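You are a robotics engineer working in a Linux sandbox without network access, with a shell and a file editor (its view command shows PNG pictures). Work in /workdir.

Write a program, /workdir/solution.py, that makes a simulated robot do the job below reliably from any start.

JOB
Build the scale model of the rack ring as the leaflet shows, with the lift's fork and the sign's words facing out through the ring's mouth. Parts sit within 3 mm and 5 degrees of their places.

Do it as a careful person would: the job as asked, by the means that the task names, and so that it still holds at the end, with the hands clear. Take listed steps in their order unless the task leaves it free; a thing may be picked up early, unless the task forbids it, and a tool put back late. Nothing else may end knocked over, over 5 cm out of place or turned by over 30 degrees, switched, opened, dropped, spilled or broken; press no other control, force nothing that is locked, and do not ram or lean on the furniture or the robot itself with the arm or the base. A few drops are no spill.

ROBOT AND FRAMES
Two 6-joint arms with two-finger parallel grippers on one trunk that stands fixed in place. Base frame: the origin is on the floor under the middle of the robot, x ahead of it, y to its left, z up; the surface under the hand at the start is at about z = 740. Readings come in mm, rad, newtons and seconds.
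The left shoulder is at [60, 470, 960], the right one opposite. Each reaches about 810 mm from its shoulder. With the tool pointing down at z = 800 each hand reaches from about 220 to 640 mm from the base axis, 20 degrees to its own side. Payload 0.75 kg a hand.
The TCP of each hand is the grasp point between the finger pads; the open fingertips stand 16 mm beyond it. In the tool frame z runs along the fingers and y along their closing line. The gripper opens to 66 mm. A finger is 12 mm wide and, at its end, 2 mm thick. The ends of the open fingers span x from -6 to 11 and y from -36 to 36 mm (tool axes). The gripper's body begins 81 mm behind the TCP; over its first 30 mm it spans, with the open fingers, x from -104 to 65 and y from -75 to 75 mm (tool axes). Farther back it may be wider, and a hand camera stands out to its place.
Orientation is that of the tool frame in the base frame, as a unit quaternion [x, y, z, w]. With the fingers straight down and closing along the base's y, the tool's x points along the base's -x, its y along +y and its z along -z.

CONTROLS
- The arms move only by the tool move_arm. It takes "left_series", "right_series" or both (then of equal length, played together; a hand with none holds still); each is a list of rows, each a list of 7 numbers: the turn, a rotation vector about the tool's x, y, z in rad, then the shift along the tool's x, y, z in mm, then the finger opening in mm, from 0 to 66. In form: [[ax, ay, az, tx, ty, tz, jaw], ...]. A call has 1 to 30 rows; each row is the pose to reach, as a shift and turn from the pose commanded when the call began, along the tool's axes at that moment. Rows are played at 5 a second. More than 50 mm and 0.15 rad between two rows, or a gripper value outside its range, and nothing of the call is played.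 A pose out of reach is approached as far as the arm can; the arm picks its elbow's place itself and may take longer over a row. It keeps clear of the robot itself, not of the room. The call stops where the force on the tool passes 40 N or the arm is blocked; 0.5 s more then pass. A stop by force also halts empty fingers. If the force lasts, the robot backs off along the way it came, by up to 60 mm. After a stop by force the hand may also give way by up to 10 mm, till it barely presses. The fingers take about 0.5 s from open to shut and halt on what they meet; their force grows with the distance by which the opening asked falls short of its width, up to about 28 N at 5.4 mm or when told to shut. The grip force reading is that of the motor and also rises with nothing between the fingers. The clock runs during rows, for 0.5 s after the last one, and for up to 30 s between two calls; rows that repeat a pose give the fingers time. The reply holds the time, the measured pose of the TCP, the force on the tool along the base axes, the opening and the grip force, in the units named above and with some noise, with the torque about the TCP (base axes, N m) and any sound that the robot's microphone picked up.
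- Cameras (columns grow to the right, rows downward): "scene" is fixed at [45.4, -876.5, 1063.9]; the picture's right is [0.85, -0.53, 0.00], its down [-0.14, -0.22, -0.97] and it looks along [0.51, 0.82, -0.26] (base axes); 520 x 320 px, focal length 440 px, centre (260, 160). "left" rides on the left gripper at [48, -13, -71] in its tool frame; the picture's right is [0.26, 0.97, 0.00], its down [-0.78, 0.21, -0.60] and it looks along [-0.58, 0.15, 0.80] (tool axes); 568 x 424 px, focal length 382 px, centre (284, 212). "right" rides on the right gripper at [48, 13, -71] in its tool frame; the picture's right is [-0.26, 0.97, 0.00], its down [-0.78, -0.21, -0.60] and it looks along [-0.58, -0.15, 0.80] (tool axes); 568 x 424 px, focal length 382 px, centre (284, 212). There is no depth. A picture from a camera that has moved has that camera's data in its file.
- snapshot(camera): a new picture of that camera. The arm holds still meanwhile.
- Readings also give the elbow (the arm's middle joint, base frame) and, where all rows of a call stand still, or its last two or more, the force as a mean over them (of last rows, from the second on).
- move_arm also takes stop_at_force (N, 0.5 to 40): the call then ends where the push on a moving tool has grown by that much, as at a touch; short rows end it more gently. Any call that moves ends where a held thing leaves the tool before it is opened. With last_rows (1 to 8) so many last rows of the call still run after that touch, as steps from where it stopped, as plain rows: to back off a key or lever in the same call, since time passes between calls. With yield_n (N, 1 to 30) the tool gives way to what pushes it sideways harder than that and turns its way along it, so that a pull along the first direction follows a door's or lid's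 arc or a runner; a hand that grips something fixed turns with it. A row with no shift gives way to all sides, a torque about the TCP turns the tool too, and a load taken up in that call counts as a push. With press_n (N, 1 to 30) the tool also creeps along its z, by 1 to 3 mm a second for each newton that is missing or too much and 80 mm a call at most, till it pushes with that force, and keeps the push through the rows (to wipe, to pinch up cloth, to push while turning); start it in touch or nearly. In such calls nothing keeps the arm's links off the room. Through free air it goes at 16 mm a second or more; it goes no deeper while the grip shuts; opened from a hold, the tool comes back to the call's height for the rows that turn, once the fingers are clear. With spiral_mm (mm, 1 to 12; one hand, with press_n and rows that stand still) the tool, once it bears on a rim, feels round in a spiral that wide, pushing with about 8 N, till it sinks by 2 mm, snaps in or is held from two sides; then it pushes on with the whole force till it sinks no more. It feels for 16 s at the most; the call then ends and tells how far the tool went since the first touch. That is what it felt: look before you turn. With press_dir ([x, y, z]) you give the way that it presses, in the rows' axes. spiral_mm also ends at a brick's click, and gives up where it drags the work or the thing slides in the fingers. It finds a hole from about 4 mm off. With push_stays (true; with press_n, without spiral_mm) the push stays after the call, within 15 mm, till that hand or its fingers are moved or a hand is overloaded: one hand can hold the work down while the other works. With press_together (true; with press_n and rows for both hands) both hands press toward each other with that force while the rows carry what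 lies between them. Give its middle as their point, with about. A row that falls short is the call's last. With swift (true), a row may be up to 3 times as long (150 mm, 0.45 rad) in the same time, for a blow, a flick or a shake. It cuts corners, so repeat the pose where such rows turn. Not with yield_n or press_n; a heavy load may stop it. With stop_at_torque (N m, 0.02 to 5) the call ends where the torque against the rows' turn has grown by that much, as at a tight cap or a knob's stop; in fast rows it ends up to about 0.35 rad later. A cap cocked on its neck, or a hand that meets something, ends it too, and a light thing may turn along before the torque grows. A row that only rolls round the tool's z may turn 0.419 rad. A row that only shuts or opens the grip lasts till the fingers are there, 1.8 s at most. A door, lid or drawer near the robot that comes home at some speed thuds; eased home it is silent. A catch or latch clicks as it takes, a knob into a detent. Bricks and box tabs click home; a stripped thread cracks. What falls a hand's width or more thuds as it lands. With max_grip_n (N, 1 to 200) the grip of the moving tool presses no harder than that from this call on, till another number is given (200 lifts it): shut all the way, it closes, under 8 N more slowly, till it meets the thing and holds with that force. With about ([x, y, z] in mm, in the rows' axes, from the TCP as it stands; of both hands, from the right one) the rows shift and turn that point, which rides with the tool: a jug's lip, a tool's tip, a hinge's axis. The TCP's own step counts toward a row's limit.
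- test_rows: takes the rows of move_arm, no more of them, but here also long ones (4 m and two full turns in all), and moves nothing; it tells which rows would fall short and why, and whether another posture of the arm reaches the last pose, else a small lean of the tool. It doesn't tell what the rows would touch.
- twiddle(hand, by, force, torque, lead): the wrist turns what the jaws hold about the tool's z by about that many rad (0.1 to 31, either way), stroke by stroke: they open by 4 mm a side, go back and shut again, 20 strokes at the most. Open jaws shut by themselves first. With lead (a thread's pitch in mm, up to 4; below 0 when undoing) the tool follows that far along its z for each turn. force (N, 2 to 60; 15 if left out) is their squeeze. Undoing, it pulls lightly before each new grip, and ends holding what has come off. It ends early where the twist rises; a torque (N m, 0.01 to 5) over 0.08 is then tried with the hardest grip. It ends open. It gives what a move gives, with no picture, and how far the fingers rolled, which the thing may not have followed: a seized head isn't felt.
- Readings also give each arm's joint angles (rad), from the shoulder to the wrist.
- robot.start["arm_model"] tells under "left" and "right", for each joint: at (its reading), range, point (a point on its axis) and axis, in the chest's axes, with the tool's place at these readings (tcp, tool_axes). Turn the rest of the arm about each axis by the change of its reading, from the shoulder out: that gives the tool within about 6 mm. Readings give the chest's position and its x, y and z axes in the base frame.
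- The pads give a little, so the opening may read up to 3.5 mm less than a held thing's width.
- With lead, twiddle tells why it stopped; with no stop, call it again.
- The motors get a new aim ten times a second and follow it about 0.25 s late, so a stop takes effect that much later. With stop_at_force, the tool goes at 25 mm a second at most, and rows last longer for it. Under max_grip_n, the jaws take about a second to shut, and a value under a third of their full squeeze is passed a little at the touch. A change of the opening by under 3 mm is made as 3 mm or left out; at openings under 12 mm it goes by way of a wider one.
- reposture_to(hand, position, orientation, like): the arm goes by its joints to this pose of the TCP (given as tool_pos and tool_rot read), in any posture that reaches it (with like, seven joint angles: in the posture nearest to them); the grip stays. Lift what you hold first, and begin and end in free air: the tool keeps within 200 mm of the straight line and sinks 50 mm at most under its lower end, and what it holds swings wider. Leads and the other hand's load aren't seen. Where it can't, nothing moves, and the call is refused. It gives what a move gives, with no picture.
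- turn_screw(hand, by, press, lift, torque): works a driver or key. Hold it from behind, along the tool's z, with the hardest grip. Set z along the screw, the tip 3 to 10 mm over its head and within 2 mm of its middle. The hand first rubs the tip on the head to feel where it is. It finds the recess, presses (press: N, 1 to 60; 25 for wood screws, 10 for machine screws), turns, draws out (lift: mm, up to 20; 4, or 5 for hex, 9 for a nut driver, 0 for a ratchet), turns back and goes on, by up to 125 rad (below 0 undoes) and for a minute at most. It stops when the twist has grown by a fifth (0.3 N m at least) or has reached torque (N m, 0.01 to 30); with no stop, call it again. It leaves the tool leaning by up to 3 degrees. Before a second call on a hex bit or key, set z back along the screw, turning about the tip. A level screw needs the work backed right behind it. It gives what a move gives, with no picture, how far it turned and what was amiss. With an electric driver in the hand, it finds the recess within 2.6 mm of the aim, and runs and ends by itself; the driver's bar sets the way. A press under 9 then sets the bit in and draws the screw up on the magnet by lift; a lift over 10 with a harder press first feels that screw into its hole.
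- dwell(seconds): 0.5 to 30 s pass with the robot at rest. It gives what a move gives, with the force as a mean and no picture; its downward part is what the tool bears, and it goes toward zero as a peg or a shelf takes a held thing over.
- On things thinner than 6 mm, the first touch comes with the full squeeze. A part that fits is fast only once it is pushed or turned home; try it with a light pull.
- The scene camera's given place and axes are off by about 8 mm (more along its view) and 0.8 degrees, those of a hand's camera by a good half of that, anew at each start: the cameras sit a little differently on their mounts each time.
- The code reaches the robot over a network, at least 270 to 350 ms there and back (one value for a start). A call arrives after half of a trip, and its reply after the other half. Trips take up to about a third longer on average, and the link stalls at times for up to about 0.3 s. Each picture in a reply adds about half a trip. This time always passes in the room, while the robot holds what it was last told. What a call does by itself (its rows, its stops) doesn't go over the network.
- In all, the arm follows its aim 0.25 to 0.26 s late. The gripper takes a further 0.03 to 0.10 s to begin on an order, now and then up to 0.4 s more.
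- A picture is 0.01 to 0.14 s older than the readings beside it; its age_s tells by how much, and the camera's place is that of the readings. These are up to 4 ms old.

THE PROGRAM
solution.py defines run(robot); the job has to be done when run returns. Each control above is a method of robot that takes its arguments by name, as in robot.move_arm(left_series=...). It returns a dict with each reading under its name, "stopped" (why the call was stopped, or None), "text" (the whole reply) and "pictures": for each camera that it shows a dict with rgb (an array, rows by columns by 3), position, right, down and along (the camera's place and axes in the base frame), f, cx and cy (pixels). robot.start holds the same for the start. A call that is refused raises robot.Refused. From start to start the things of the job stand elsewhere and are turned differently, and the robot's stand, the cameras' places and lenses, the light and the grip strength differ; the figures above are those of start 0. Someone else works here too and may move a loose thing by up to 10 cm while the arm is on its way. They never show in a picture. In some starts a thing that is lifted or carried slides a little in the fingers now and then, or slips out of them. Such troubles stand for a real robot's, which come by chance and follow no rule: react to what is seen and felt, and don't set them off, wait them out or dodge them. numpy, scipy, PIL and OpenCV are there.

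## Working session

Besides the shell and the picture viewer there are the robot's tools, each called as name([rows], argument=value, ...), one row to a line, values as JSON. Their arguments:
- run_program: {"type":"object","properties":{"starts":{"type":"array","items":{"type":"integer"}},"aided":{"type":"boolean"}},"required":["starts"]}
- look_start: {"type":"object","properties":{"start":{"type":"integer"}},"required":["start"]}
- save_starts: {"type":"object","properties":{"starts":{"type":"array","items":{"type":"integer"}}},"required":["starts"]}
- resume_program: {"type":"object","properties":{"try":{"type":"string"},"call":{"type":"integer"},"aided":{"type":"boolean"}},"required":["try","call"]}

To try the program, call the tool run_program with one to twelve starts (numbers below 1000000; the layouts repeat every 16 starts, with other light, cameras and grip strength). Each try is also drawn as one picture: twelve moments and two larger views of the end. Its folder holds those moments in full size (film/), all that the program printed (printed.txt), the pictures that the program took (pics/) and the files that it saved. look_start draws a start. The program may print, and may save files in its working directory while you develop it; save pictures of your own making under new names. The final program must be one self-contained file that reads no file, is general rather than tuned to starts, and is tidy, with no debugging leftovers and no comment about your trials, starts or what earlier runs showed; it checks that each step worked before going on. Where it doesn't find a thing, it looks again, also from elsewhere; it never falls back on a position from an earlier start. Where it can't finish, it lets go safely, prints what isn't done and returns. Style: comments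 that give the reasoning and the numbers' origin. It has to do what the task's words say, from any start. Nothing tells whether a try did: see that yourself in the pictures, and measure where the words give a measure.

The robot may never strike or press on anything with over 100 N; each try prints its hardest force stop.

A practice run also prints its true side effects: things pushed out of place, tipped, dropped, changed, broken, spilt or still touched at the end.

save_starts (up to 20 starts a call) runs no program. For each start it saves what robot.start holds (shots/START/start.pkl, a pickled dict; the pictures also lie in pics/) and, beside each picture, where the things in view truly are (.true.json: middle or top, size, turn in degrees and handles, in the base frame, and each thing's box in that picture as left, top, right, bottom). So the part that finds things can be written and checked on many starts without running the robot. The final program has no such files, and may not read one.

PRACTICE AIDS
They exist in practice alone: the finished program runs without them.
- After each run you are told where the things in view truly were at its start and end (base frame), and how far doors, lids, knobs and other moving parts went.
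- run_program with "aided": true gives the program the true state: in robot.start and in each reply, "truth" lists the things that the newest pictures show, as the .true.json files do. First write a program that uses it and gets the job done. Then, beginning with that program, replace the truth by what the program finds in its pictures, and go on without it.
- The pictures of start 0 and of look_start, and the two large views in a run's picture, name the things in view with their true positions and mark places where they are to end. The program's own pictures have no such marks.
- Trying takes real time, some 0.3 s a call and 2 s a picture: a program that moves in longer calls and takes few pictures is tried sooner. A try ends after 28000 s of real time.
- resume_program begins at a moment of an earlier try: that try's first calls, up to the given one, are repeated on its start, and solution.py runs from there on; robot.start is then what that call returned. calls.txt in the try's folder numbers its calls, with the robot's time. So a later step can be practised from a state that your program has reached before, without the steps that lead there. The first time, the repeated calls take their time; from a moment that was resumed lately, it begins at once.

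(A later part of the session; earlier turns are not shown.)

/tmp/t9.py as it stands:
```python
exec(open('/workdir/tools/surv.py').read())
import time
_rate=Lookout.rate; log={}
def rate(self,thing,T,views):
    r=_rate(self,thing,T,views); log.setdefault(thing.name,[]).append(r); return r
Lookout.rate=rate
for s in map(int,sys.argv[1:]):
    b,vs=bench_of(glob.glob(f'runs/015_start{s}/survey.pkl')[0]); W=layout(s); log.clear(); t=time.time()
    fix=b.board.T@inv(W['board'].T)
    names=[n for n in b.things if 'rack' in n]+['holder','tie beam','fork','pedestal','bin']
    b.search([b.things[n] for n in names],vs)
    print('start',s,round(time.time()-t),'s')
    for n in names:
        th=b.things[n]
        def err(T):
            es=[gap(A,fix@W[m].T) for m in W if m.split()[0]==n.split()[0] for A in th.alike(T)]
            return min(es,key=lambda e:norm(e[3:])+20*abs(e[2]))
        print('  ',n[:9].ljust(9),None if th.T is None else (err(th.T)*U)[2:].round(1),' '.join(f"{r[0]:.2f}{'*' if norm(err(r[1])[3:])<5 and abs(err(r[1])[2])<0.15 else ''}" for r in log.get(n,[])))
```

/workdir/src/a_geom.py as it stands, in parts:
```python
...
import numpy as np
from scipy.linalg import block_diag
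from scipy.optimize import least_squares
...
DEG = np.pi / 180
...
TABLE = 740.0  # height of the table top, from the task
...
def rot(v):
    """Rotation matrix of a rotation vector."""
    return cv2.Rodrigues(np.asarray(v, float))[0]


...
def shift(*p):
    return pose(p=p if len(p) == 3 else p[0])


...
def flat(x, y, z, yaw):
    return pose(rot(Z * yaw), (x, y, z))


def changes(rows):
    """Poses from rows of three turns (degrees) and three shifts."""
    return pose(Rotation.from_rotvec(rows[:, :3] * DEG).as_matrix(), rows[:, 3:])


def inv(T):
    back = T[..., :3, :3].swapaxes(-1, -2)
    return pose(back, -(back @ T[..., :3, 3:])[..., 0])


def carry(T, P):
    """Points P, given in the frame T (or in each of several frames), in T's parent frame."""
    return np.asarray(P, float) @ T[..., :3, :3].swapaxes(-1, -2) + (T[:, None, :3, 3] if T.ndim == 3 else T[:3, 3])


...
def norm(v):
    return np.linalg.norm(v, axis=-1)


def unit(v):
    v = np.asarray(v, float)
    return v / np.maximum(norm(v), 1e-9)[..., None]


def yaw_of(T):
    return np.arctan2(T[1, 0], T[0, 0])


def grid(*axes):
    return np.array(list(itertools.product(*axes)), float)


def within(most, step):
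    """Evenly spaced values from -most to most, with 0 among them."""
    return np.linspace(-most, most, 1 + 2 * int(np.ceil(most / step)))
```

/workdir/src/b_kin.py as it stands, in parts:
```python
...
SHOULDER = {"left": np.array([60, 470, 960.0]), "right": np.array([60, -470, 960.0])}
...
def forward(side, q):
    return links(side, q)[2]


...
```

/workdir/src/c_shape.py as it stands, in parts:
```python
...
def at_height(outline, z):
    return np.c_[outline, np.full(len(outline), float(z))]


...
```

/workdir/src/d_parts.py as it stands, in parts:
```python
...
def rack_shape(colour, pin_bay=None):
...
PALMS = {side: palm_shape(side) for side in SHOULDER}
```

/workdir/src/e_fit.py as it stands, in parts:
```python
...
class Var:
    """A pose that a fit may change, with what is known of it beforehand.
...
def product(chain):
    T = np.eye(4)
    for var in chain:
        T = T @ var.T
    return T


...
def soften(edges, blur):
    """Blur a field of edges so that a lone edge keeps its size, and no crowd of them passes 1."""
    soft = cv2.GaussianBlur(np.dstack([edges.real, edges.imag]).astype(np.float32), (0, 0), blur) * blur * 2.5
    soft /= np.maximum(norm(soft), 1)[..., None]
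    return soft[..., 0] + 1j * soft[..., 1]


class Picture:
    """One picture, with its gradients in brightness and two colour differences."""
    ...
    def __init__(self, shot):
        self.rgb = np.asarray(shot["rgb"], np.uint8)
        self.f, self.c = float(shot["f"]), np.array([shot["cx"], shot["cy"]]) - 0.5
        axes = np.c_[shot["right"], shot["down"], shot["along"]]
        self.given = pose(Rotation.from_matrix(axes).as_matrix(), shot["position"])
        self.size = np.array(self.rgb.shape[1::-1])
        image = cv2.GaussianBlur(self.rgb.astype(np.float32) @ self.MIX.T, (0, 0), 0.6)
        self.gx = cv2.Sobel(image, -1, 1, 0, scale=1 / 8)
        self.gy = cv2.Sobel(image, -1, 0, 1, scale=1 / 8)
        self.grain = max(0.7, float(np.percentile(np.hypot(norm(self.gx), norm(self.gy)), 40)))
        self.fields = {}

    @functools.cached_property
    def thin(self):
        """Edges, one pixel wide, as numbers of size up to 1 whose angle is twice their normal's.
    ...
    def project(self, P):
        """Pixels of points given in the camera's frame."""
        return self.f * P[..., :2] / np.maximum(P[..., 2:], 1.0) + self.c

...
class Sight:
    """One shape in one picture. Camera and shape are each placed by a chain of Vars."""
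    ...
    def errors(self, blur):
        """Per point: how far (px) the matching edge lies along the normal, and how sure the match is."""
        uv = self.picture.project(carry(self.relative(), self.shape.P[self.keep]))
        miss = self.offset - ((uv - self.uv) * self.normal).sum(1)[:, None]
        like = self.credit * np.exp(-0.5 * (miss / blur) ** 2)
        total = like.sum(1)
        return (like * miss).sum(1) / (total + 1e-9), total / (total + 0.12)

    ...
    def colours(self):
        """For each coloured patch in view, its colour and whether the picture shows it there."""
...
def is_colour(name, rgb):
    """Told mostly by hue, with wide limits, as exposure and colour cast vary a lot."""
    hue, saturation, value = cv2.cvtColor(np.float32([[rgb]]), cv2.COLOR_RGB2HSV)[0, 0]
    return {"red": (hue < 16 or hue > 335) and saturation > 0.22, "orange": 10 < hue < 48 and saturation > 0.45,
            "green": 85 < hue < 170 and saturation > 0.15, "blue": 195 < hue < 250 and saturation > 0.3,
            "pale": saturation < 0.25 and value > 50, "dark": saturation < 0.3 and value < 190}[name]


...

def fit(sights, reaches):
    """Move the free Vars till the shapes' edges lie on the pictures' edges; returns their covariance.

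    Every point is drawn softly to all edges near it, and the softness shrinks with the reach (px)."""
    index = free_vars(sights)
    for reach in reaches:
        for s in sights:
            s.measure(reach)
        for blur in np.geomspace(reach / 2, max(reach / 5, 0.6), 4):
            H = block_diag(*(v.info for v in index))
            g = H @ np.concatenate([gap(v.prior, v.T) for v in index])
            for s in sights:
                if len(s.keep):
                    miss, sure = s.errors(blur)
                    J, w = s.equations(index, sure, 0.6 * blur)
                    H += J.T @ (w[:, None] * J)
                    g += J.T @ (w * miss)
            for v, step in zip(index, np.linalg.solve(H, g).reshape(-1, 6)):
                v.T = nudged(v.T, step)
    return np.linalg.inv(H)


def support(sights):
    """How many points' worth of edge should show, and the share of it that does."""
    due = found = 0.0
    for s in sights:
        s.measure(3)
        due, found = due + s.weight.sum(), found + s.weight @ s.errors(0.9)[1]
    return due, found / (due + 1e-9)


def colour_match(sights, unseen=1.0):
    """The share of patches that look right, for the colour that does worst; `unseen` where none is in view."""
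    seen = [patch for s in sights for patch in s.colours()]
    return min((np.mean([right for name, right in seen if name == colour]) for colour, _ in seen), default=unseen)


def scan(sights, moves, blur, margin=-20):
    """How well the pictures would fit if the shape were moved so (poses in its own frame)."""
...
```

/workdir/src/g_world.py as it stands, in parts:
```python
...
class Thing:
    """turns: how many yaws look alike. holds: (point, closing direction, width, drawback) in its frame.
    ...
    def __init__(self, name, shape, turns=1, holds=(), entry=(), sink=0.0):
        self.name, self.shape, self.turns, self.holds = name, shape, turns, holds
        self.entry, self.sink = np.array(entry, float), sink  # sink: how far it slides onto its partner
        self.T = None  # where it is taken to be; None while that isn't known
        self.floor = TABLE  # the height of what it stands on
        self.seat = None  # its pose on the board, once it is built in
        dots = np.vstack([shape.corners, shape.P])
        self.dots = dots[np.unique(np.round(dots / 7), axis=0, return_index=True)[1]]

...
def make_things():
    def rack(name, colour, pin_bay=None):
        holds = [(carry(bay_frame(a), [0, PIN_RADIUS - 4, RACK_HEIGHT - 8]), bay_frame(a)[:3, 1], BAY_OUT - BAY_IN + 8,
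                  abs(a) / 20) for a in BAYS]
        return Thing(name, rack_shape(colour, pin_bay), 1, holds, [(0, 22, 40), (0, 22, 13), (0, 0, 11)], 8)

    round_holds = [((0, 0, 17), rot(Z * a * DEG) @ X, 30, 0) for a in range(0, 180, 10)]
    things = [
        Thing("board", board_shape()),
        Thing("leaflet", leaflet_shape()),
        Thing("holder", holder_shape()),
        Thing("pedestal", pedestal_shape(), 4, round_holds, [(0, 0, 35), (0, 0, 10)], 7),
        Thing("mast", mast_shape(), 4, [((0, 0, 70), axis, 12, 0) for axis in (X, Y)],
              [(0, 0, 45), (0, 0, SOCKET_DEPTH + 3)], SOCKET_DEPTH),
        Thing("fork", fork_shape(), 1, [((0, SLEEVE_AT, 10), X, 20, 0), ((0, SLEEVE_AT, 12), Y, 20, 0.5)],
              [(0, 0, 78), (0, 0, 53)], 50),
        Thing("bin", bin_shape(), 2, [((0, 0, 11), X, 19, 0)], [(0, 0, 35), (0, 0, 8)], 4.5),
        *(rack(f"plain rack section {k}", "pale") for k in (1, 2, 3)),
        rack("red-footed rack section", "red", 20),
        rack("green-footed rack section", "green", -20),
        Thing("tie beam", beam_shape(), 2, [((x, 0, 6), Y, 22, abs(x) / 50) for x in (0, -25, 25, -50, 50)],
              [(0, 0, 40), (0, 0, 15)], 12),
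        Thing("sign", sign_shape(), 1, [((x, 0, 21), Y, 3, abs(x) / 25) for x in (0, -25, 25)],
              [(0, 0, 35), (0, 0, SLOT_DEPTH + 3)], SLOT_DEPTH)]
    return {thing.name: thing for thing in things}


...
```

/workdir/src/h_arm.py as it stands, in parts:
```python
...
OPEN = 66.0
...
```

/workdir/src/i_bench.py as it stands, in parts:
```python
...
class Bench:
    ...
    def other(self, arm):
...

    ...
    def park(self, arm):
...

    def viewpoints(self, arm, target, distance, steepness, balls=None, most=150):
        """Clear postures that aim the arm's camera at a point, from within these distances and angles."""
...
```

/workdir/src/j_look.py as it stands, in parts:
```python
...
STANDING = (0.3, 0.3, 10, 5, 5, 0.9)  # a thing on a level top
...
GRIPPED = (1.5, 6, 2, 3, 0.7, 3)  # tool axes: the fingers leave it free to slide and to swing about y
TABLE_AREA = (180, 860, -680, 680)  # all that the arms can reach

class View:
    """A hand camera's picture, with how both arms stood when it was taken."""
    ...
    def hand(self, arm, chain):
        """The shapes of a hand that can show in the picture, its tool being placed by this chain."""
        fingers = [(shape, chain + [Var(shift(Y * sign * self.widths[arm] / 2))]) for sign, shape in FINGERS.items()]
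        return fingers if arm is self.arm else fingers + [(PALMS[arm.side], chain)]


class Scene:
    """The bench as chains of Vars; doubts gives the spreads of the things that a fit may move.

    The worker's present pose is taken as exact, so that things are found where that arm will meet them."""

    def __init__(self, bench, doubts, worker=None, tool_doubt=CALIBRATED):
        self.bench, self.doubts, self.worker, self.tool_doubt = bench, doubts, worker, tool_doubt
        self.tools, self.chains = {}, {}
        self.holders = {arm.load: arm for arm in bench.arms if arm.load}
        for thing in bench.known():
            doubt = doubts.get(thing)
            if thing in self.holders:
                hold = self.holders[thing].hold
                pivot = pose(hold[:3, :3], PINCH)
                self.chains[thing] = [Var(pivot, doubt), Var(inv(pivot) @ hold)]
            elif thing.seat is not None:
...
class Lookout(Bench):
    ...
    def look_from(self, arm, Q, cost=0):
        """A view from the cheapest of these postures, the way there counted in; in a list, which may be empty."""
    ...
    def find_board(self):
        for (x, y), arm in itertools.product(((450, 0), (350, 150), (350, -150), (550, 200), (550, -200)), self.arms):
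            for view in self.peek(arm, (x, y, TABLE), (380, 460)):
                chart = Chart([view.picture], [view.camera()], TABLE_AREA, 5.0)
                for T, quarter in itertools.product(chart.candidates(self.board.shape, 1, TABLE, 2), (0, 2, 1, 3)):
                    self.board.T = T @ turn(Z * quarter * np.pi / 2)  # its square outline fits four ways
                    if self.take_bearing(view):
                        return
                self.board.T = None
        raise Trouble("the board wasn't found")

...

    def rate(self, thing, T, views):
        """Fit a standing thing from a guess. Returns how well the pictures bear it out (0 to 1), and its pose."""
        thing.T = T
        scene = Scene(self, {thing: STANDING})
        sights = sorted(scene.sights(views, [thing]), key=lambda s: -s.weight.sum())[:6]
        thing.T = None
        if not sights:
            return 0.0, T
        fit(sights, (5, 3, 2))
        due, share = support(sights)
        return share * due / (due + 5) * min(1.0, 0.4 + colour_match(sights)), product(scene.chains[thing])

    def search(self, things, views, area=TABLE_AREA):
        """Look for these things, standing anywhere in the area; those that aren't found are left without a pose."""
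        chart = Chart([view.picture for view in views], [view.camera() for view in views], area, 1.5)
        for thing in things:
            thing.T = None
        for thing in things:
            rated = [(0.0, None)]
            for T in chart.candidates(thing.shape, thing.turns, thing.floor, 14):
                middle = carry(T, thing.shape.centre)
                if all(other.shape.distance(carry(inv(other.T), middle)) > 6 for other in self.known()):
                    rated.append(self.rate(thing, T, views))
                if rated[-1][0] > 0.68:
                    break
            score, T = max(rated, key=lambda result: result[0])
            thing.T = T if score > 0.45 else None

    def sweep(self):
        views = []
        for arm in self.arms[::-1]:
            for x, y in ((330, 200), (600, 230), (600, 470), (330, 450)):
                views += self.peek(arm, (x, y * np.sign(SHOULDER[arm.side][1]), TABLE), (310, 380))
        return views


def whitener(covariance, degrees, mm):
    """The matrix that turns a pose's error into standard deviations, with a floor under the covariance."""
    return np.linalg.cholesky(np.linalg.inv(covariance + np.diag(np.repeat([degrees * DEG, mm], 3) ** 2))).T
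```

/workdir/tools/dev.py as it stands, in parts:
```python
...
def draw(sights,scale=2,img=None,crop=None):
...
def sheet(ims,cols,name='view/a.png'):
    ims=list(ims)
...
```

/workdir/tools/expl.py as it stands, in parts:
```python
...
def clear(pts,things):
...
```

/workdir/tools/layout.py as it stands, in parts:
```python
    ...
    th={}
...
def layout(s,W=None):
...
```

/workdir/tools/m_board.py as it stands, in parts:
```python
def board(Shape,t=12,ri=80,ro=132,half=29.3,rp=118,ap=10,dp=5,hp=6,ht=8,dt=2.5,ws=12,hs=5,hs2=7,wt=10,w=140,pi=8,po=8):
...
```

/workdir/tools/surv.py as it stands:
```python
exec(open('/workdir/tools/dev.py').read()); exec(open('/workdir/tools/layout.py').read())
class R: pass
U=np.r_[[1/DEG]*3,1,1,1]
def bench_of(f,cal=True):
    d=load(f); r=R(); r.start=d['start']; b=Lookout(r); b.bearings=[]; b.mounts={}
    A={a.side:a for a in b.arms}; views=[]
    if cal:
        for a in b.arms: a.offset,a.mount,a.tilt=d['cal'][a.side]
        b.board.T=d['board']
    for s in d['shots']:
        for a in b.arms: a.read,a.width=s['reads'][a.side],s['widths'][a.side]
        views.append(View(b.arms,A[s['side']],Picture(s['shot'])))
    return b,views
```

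View /workdir/view/a.png

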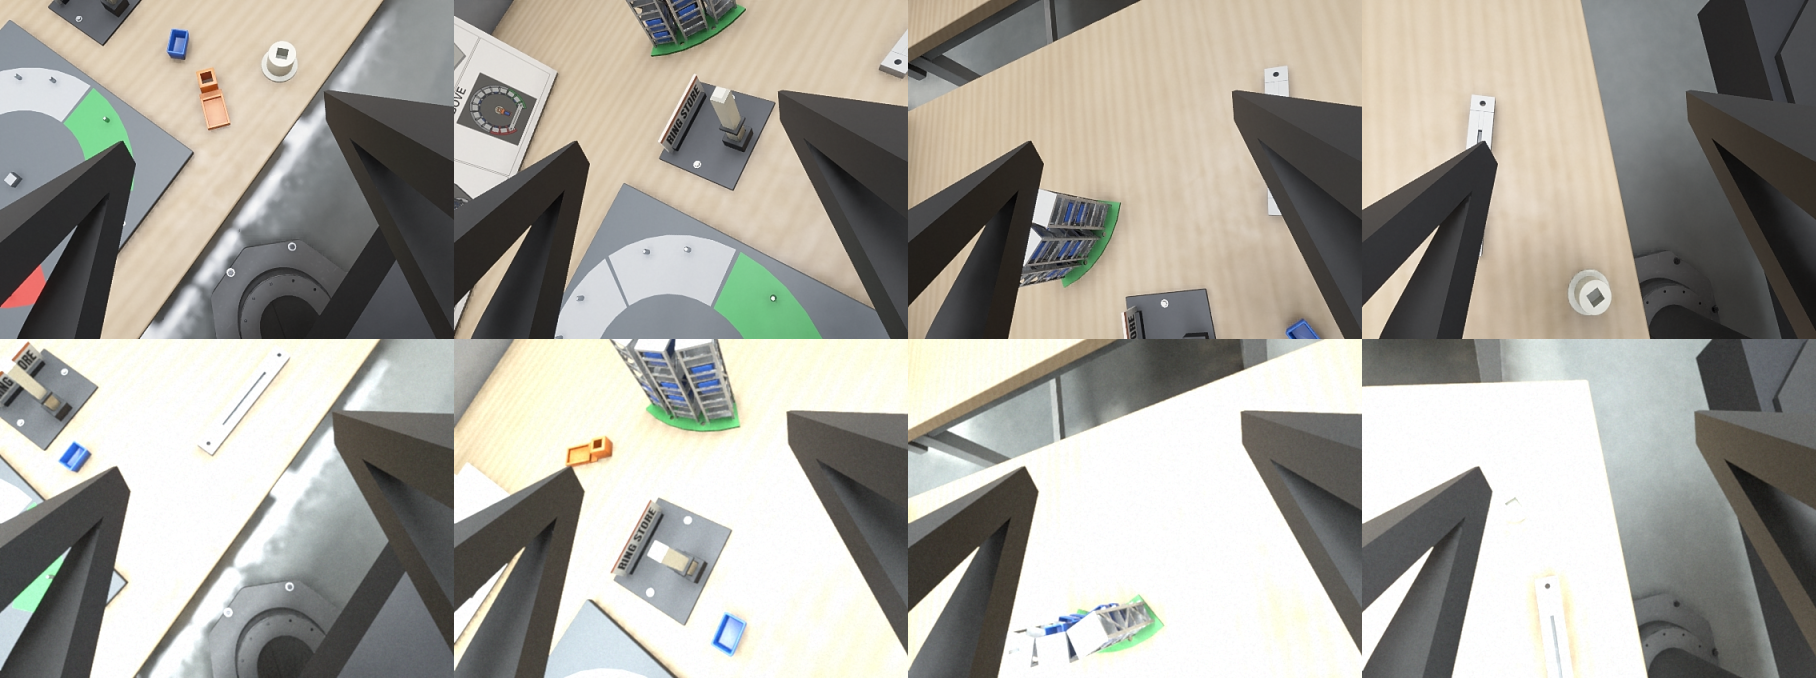

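```bash
cd /workdir && cat > src/f_find.py <<'E'
class Chart:
    """The edges of several views, projected down onto level planes, for finding things that stand.

    A thing's level edges fall on one another at their own height only, so other edges fade."""

    def __init__(self, views, area, cell):
        self.origin, self.cell, self.shots = np.array(area[::2], float), cell, []
        self.size = np.array([fft.next_fast_len(int(n)) for n in (area[1::2] - self.origin) / cell])
        self.level, self.candidates = functools.cache(self.level), functools.cache(self.candidates)
        for view in views:
            picture, camera = view.picture, view.camera()
            v, u = np.nonzero((np.abs(picture.thin) > 0.15) & view.past_fingers())
            edges, uv = picture.thin[v, u], np.c_[u, v] - picture.c
            along = np.c_[-np.sin(np.angle(edges) / 2), np.cos(np.angle(edges) / 2)]
            rays = [np.c_[(uv + k * along) / picture.f, np.ones(len(uv))] @ camera[:3, :3].T for k in (0, 1)]
            steep = unit(rays[0])[:, 2] < -0.35
            self.shots.append((view, np.abs(edges[steep]), [r[steep, :2] / r[steep, 2:] for r in rays]))

    def level(self, z):
        """The spectrum of the mean edges at this height."""
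        total, cover, coarse = 0, 0.3, self.size // 5
        cells = self.origin + (np.indices(coarse).reshape(2, -1).T + 0.5) * self.cell * self.size / coarse
        for view, strength, slopes in self.shots:
            eye = view.camera()[:3, 3]
            a, b = ((eye[:2] + (z - eye[2]) * slope - self.origin) / self.cell for slope in slopes)
            inside = ((a > 0) & (a < self.size - 1)).all(1)
            total = total + soften(splat(a[inside], (b - a)[inside], strength[inside], self.size), 1.2)
            cover = cover + view.shows(at_height(cells, z), view.camera(), 20 * DEG)
        return fft.fft2(total / cv2.resize(np.float32(cover).reshape(coarse), self.size[::-1]))

    def candidates(self, shape, turns, floor, most):
        """The poses, standing at that height, in which a shape's chief level edges match best."""
        chief = (np.abs(shape.step[:, 2]) < 1e-6) & (shape.weight == 1)
        P, step = (shape.P[chief] - shape.centre * [1, 1, 0]), shape.step[chief]
        best, best_yaw = np.full(self.size, -1, np.float32), np.zeros(self.size)
        steps = int(0.8 * np.pi * norm(P[:, :2]).max() / self.cell / turns) + 2
        for yaw in np.linspace(0, 2 * np.pi / turns, steps, endpoint=False):
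            spectrum, R = 0, rot(Z * yaw)[:2, :2]
            for z in np.unique(P[:, 2].round()):
                at = P[:, 2].round() == z
                mask = splat(P[at, :2] @ R.T / self.cell, step[at, :2] @ R.T, 1.0, self.size)
                spectrum = spectrum + self.level(floor + z) * fft.fft2(mask).conj()
            score = fft.ifft2(spectrum).real
            best_yaw[score > best] = yaw
            best = np.maximum(best, score)
        peaks = np.argwhere(best == cv2.dilate(best, np.ones((7, 7))))
        peaks = peaks[np.argsort(-best[tuple(peaks.T)])[:most]]
        return [flat(*(self.origin + self.cell * at), floor, best_yaw[tuple(at)]) @ shift(shape.centre * [-1, -1, 0])
                for at in peaks]


def splat(points, steps, strength, size):
    """Short pieces of edge summed into cells (which wrap round), each by its length and twice its angle."""
    cells = np.zeros(size, np.complex64)
    values = strength * (steps[:, 0] + 1j * steps[:, 1]) ** 2 / np.maximum(norm(steps), 1e-9)
    np.add.at(cells, tuple((np.rint(points).astype(int) % size).T), values.astype(np.complex64))
    return cells


E
python - <<'E'
p='/workdir/src/a_geom.py'; s=open(p).read()
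s=s.replace("from scipy.linalg import block_diag","from scipy import fft\nfrom scipy.linalg import block_diag")
s=s.replace("    return np.linalg.norm(v, axis=-1)","    return np.sqrt(np.einsum(\"...i,...i\", v, v))")
open(p,'w').write(s)
p='/workdir/src/e_fit.py'; s=open(p).read()
s=s.replace('''    soft = cv2.GaussianBlur(np.dstack([edges.real, edges.imag]).astype(np.float32), (0, 0), blur) * blur * 2.5
    soft /= np.maximum(norm(soft), 1)[..., None]
    return soft[..., 0] + 1j * soft[..., 1]
''','''    pairs = np.ascontiguousarray(edges, np.complex64)[..., None].view(np.float32)
    soft = cv2.GaussianBlur(pairs, (0, 0), blur).view(np.complex64)[..., 0] * blur * 2.5
    return soft / np.maximum(np.abs(soft), 1)
''')
s=s.replace('''        self.fields = {}
''','''        self.glare = cv2.erode(cv2.blur(self.rgb[..., 1], (3, 3)), np.ones((5, 5))) > 245  # white shows no edge here
        self.fields = {}
''')
s=s.replace('''        due, found = due + s.weight.sum(), found + s.weight @ s.errors(0.9)[1]
''','''        sure, glare = s.errors(0.9)[1], s.picture.glare[tuple(np.rint(s.uv).astype(int).T[::-1])]
        due, found = due + s.weight @ np.where(glare, 0.25 + 0.75 * sure, 1), found + s.weight @ sure
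''')
s=s.replace('''            "pale": saturation < 0.25 and value > 50, "dark"''','''            "grey": saturation < 0.25, "pale": saturation < 0.25 and value > 50, "dark"''')
open(p,'w').write(s)
p='/workdir/src/g_world.py'; s=open(p).read()
s=s.replace('rack(f"plain rack section {k}", "pale")','rack(f"plain rack section {k}", "grey")')
open(p,'w').write(s)
p='/workdir/src/j_look.py'; s=open(p).read()
s=s.replace('''        return fingers if arm is self.arm else fingers + [(PALMS[arm.side], chain)]
''','''        return fingers if arm is self.arm else fingers + [(PALMS[arm.side], chain)]

    def past_fingers(self):
        """The pixels that the camera's own fingers leave free."""
        free = np.ones(self.picture.size[::-1], np.uint8)
        for shape, chain in self.hand(self.arm, [Var(inv(self.arm.mount))]):
            for solid in shape.solids[:2]:
                corners = self.picture.project(carry(product(chain), solid.corners))
                cv2.fillConvexPoly(free, cv2.convexHull(corners.astype(np.int32)), 0)
        return cv2.erode(free, np.ones((7, 7))) > 0

    def shows(self, P, cameras, steepness, distance=1000):
        """Which points such a picture shows from each camera pose, seen at least so steeply from above."""
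        rays, uv = P - cameras[..., None, :3, 3], self.picture.project(carry(inv(cameras), P))
        u, v = np.moveaxis(uv.clip(0, self.picture.size - 1).astype(int), -1, 0)
        near = norm(rays) < np.minimum(distance, -rays[..., 2] / np.sin(steepness))
        return self.picture.inside(uv) & self.past_fingers()[v, u] & near
''')
s=s.replace("Chart([view.picture], [view.camera()], TABLE_AREA, 5.0)","Chart([view], TABLE_AREA, 5.0)")
s=s.replace("Chart([view.picture for view in views], [view.camera() for view in views], area, 1.5)","Chart(views, area, 1.5)")
s=s.replace("chart.candidates(thing.shape, thing.turns, thing.floor, 14)","chart.candidates(thing.outline, thing.turns, thing.floor, 14)")
s=s.replace("min(1.0, 0.4 + colour_match(sights))","min(1.0, 0.1 + 1.5 * colour_match(sights))")
s=s.replace("score > 0.45","score > 0.52").replace("rated[-1][0] > 0.68","rated[-1][0] > 0.62")
a=s.index("    def sweep(self):"); b=s.index("def whitener")
s=s[:a]+'''    def sweep(self, views, area, count):
        """Add so many views per arm, each aimed to cover the most of what has been seen the least."""
        cells = grid(np.arange(*area[:2], 30), np.arange(*area[2:], 30), [TABLE + 20])
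        for arm in self.arms[::-1]:
            self.park(self.other(arm))
            own = View(self.arms, arm, Picture(self.robot.start["pictures"][arm.side]))
            own.widths[arm] = OPEN
            for _ in range(count):
                seen = sum(view.shows(cells, view.camera(), 35 * DEG, 500) * (1 if view.arm is arm else 0.7) for view in views)
                worth = 0.35 ** seen * (norm(cells[:, :2] - SHOULDER[arm.side][:2]) < 760)
                Q = self.viewpoints(arm, self.rng.choice(cells, 4000), (290, 400), (45, 90), most=300)
                gain = own.shows(cells, forward(arm.side, Q) @ arm.mount, 35 * DEG, 500) @ worth
                views += self.look_from(arm, Q, -8 * gain / (gain.max(initial=0) + 1e-9))


'''+s[b:]
s=s.replace("TABLE_AREA = (180, 860, -680, 680)","TABLE_AREA = (200, 850, -660, 660)")
open(p,'w').write(s)
p='/workdir/src/g_world.py'; s=open(p).read()
s=s.replace('''        self.entry, self.sink =''','''        self.outline = shape  # what a search looks for first
        self.entry, self.sink =''')
s=s.replace('''        return Thing(name, rack_shape(colour, pin_bay), 1, holds, [(0, 22, 40), (0, 22, 13), (0, 0, 11)], 8)
''','''        section = Thing(name, rack_shape(colour, pin_bay), 1, holds, [(0, 22, 40), (0, 22, 13), (0, 0, 11)], 8)
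        section.outline = rack_shape("grey", None)
        return section
''')
open(p,'w').write(s)
E
sed -i "s/names=\[n for n in b.things if 'rack' in n\]/names=[n for n in b.things if 'rack' in n][::-1]/" /tmp/t9.py
export OMP_NUM_THREADS=1 OPENBLAS_NUM_THREADS=1; (python /tmp/t9.py 1 2 4 5 > /tmp/o1 2>&1 & python /tmp/t9.py 8 10 13 15 > /tmp/o2 2>&1; wait); cat /tmp/o1 /tmp/o2 | awk '/start/||/None/||!/\*$/'
```

```text
start 1 11 s
start 2 9 s
   pedestal  None 0.17 0.26 0.13 0.14
start 4 11 s
start 5 10 s
start 8 10 s
start 10 12 s
   tie beam  [ 26.  347.9 398.1   0.3] 0.54 0.57 0.54 0.55 0.55 0.57 0.50 0.57 0.53 0.50 0.52 0.49 0.50 0.52
start 13 11 s
start 15 14 s
   red-foote [-0.1  2.3 -1.1  0.8] 0.08 0.07 0.07 0.05 0.52* 0.05 0.05 0.05 0.17 0.05 0.07
```

```bash
cd /workdir && python - <<'E'
p='/workdir/src/j_look.py'; s=open(p).read()
s=s.replace('''    def sweep(self, views''','''    def find_leaflet(self, views):
        """It only has to be kept clear of. Its outline is searched for behind the parts, facing the robot."""
        leaflet = self.things["leaflet"]
        leaflet.T = middle = flat(790, 0, TABLE, -90 * DEG)
        sights = [Sight(view.picture, [Var(view.camera())], leaflet.shape, [Var(middle)]) for view in views]
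        moves = changes(grid([0], [0], within(30, 2), within(300, 15), within(150, 6), [0]))
        score, T = max((self.rate(leaflet, middle @ moves[k], views, (10, 6, 3))
                        for k in np.argsort(-scan(sights, moves, 4.0, -300))[:12]), key=lambda result: result[0])
        leaflet.T = T if score > 0.4 else None

    def sweep(self, views''')
s=s.replace("def rate(self, thing, T, views):","def rate(self, thing, T, views, reaches=(5, 3, 2)):").replace("        fit(sights, (5, 3, 2))\n        due","        fit(sights, reaches)\n        due")
open(p,'w').write(s)
E
cat > /tmp/t11.py <<'E'
exec(open('/workdir/tools/surv.py').read())
import time
_rate=Lookout.rate; log=[]
def rate(self,*a):
    r=_rate(self,*a); log.append(r); return r
Lookout.rate=rate; ims=[]
for s in (1,2,4,5,8,10,13,15):
    b,vs=bench_of(f'runs/015_start{s}/survey.pkl'); W=layout(s); log.clear(); t=time.time()
    b.find_leaflet(vs); L=b.things['leaflet']
    print(s,round(time.time()-t),W['leaflet'].T[:2,3],round(yaw_of(W['leaflet'].T)/DEG),[(round(float(r),2),*map(int,T[:2,3]),int(yaw_of(T)/DEG)) for r,T in sorted(log,key=lambda r:-r[0])[::3]])
    L.T=max(log,key=lambda r:r[0])[1]
    ss=sorted(Scene(b,{}).sights(vs,[L]),key=lambda s:-s.weight.sum())
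    ims+=[draw([x],0.75) for x in ss[:2]]
    fix=b.board.T@inv(W['board'].T)
    for n in W: b.things[n].T=fix@W[n].T if n not in('leaflet','mast','sign') else b.things[n].T
    out=[]
    for n,th in b.things.items():
        if th.T is None or not th.shape.patches or n=='board': continue
        sc=Scene(b,{th:STANDING}); ss=sorted(sc.sights(vs,[th]),key=lambda s:-s.weight.sum())[:6]
        if ss: fit(ss,(5,3,2))
        seen=[p for x in ss for p in x.colours()]
        out.append(n[:4]+' '+' '.join(f"{c}{np.mean([r for m,r in seen if m==c]):.2f}" for c in dict(seen)))
    print('    ',' | '.join(out))
sheet(ims,4)
E
python /tmp/t11.py
```

```text
1 16 [758. -40.] -90 [(0.41, 726, -48, -90), (0.36, 727, -113, -90), (0.35, 726, -57, -90), (0.35, 726, -132, -90)]
     hold dark1.00 | pede pale1.00 | fork orange1.00 | bin  | plai pale1.00 grey1.00 | plai pale1.00 grey1.00 | plai pale1.00 grey1.00 | red- pale1.00 red0.96 | gree pale1.00 green0.97 | tie  pale1.00
2 15 [792.  50.] -90 [(0.86, 885, 55, -93), (0.86, 885, 55, -94), (0.84, 886, 49, -93), (0.83, 888, 47, -94)]
     hold dark0.96 | pede pale1.00 | fork orange0.83 | bin blue0.97 | plai pale1.00 grey1.00 | plai pale1.00 grey1.00 | plai pale1.00 grey1.00 | red- pale1.00 red1.00 | gree pale1.00 green1.00 | tie  pale1.00
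4 16 [707. -91.] -90 [(0.86, 742, -148, -93), (0.85, 742, -148, -93), (0.83, 750, -153, -92), (0.52, 675, -112, -83)]
     hold dark1.00 | pede pale1.00 | fork orange1.00 | bin blue1.00 | plai pale1.00 grey1.00 | plai pale1.00 grey1.00 | plai pale1.00 grey1.00 | red- pale1.00 red1.00 | gree pale1.00 green1.00 | tie  pale1.00
5 15 [ 723. -164.] -93 [(0.83, 738, -164, -92), (0.55, 671, -76, -88), (0.35, 633, -30, -98), (0.29, 634, -30, -100)]
     hold dark0.97 | pede pale1.00 | fork orange1.00 | bin blue0.94 | plai pale1.00 grey1.00 | plai pale1.00 grey1.00 | plai pale1.00 grey1.00 | red- pale1.00 red1.00 | gree pale1.00 green1.00 | tie  pale1.00
8 17 [762. -18.] -90 [(0.86, 818, -72, -87), (0.85, 821, -70, -86), (0.84, 826, -76, -86), (0.82, 830, -77, -85)]
     hold dark1.00 | pede pale1.00 | fork orange1.00 | bin blue1.00 | plai pale1.00 grey1.00 | plai pale1.00 grey1.00 | plai pale1.00 grey1.00 | red- pale1.00 red1.00 | gree pale1.00 green1.00 | tie  pale1.00
10 19 [785. -50.] -90 [(0.53, 750, -134, -90), (0.49, 751, -126, -90), (0.46, 752, -9, -90), (0.4, 753, -34, -90)]
     hold dark1.00 | pede pale1.00 | fork orange0.61 | bin blue1.00 | plai pale1.00 grey1.00 | plai pale1.00 grey1.00 | plai pale1.00 grey1.00 | red- pale1.00 red1.00 | gree pale1.00 green0.96 | tie  pale1.00
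13 17 [728. -14.] -90 [(0.84, 771, 90, -94), (0.84, 771, 90, -94), (0.84, 771, 90, -94), (0.4, 690, -67, -94)]
     hold dark0.97 | pede pale1.00 | fork orange1.00 | bin blue0.97 | plai pale1.00 grey1.00 | plai pale1.00 grey1.00 | plai pale1.00 grey1.00 | red- pale1.00 red0.94 | gree pale1.00 green1.00 | tie  pale1.00
15 16 [761. -37.] -110 [(0.85, 767, -31, -109), (0.84, 767, -31, -109), (0.83, 766, -32, -109), (0.79, 763, -42, -109)]
     hold dark1.00 | pede pale1.00 | fork orange1.00 | bin blue1.00 | plai pale1.00 grey1.00 | plai pale1.00 grey1.00 | plai pale1.00 grey1.00 | red- pale1.00 red1.00 | gree pale1.00 green1.00 | tie  pale1.00
```

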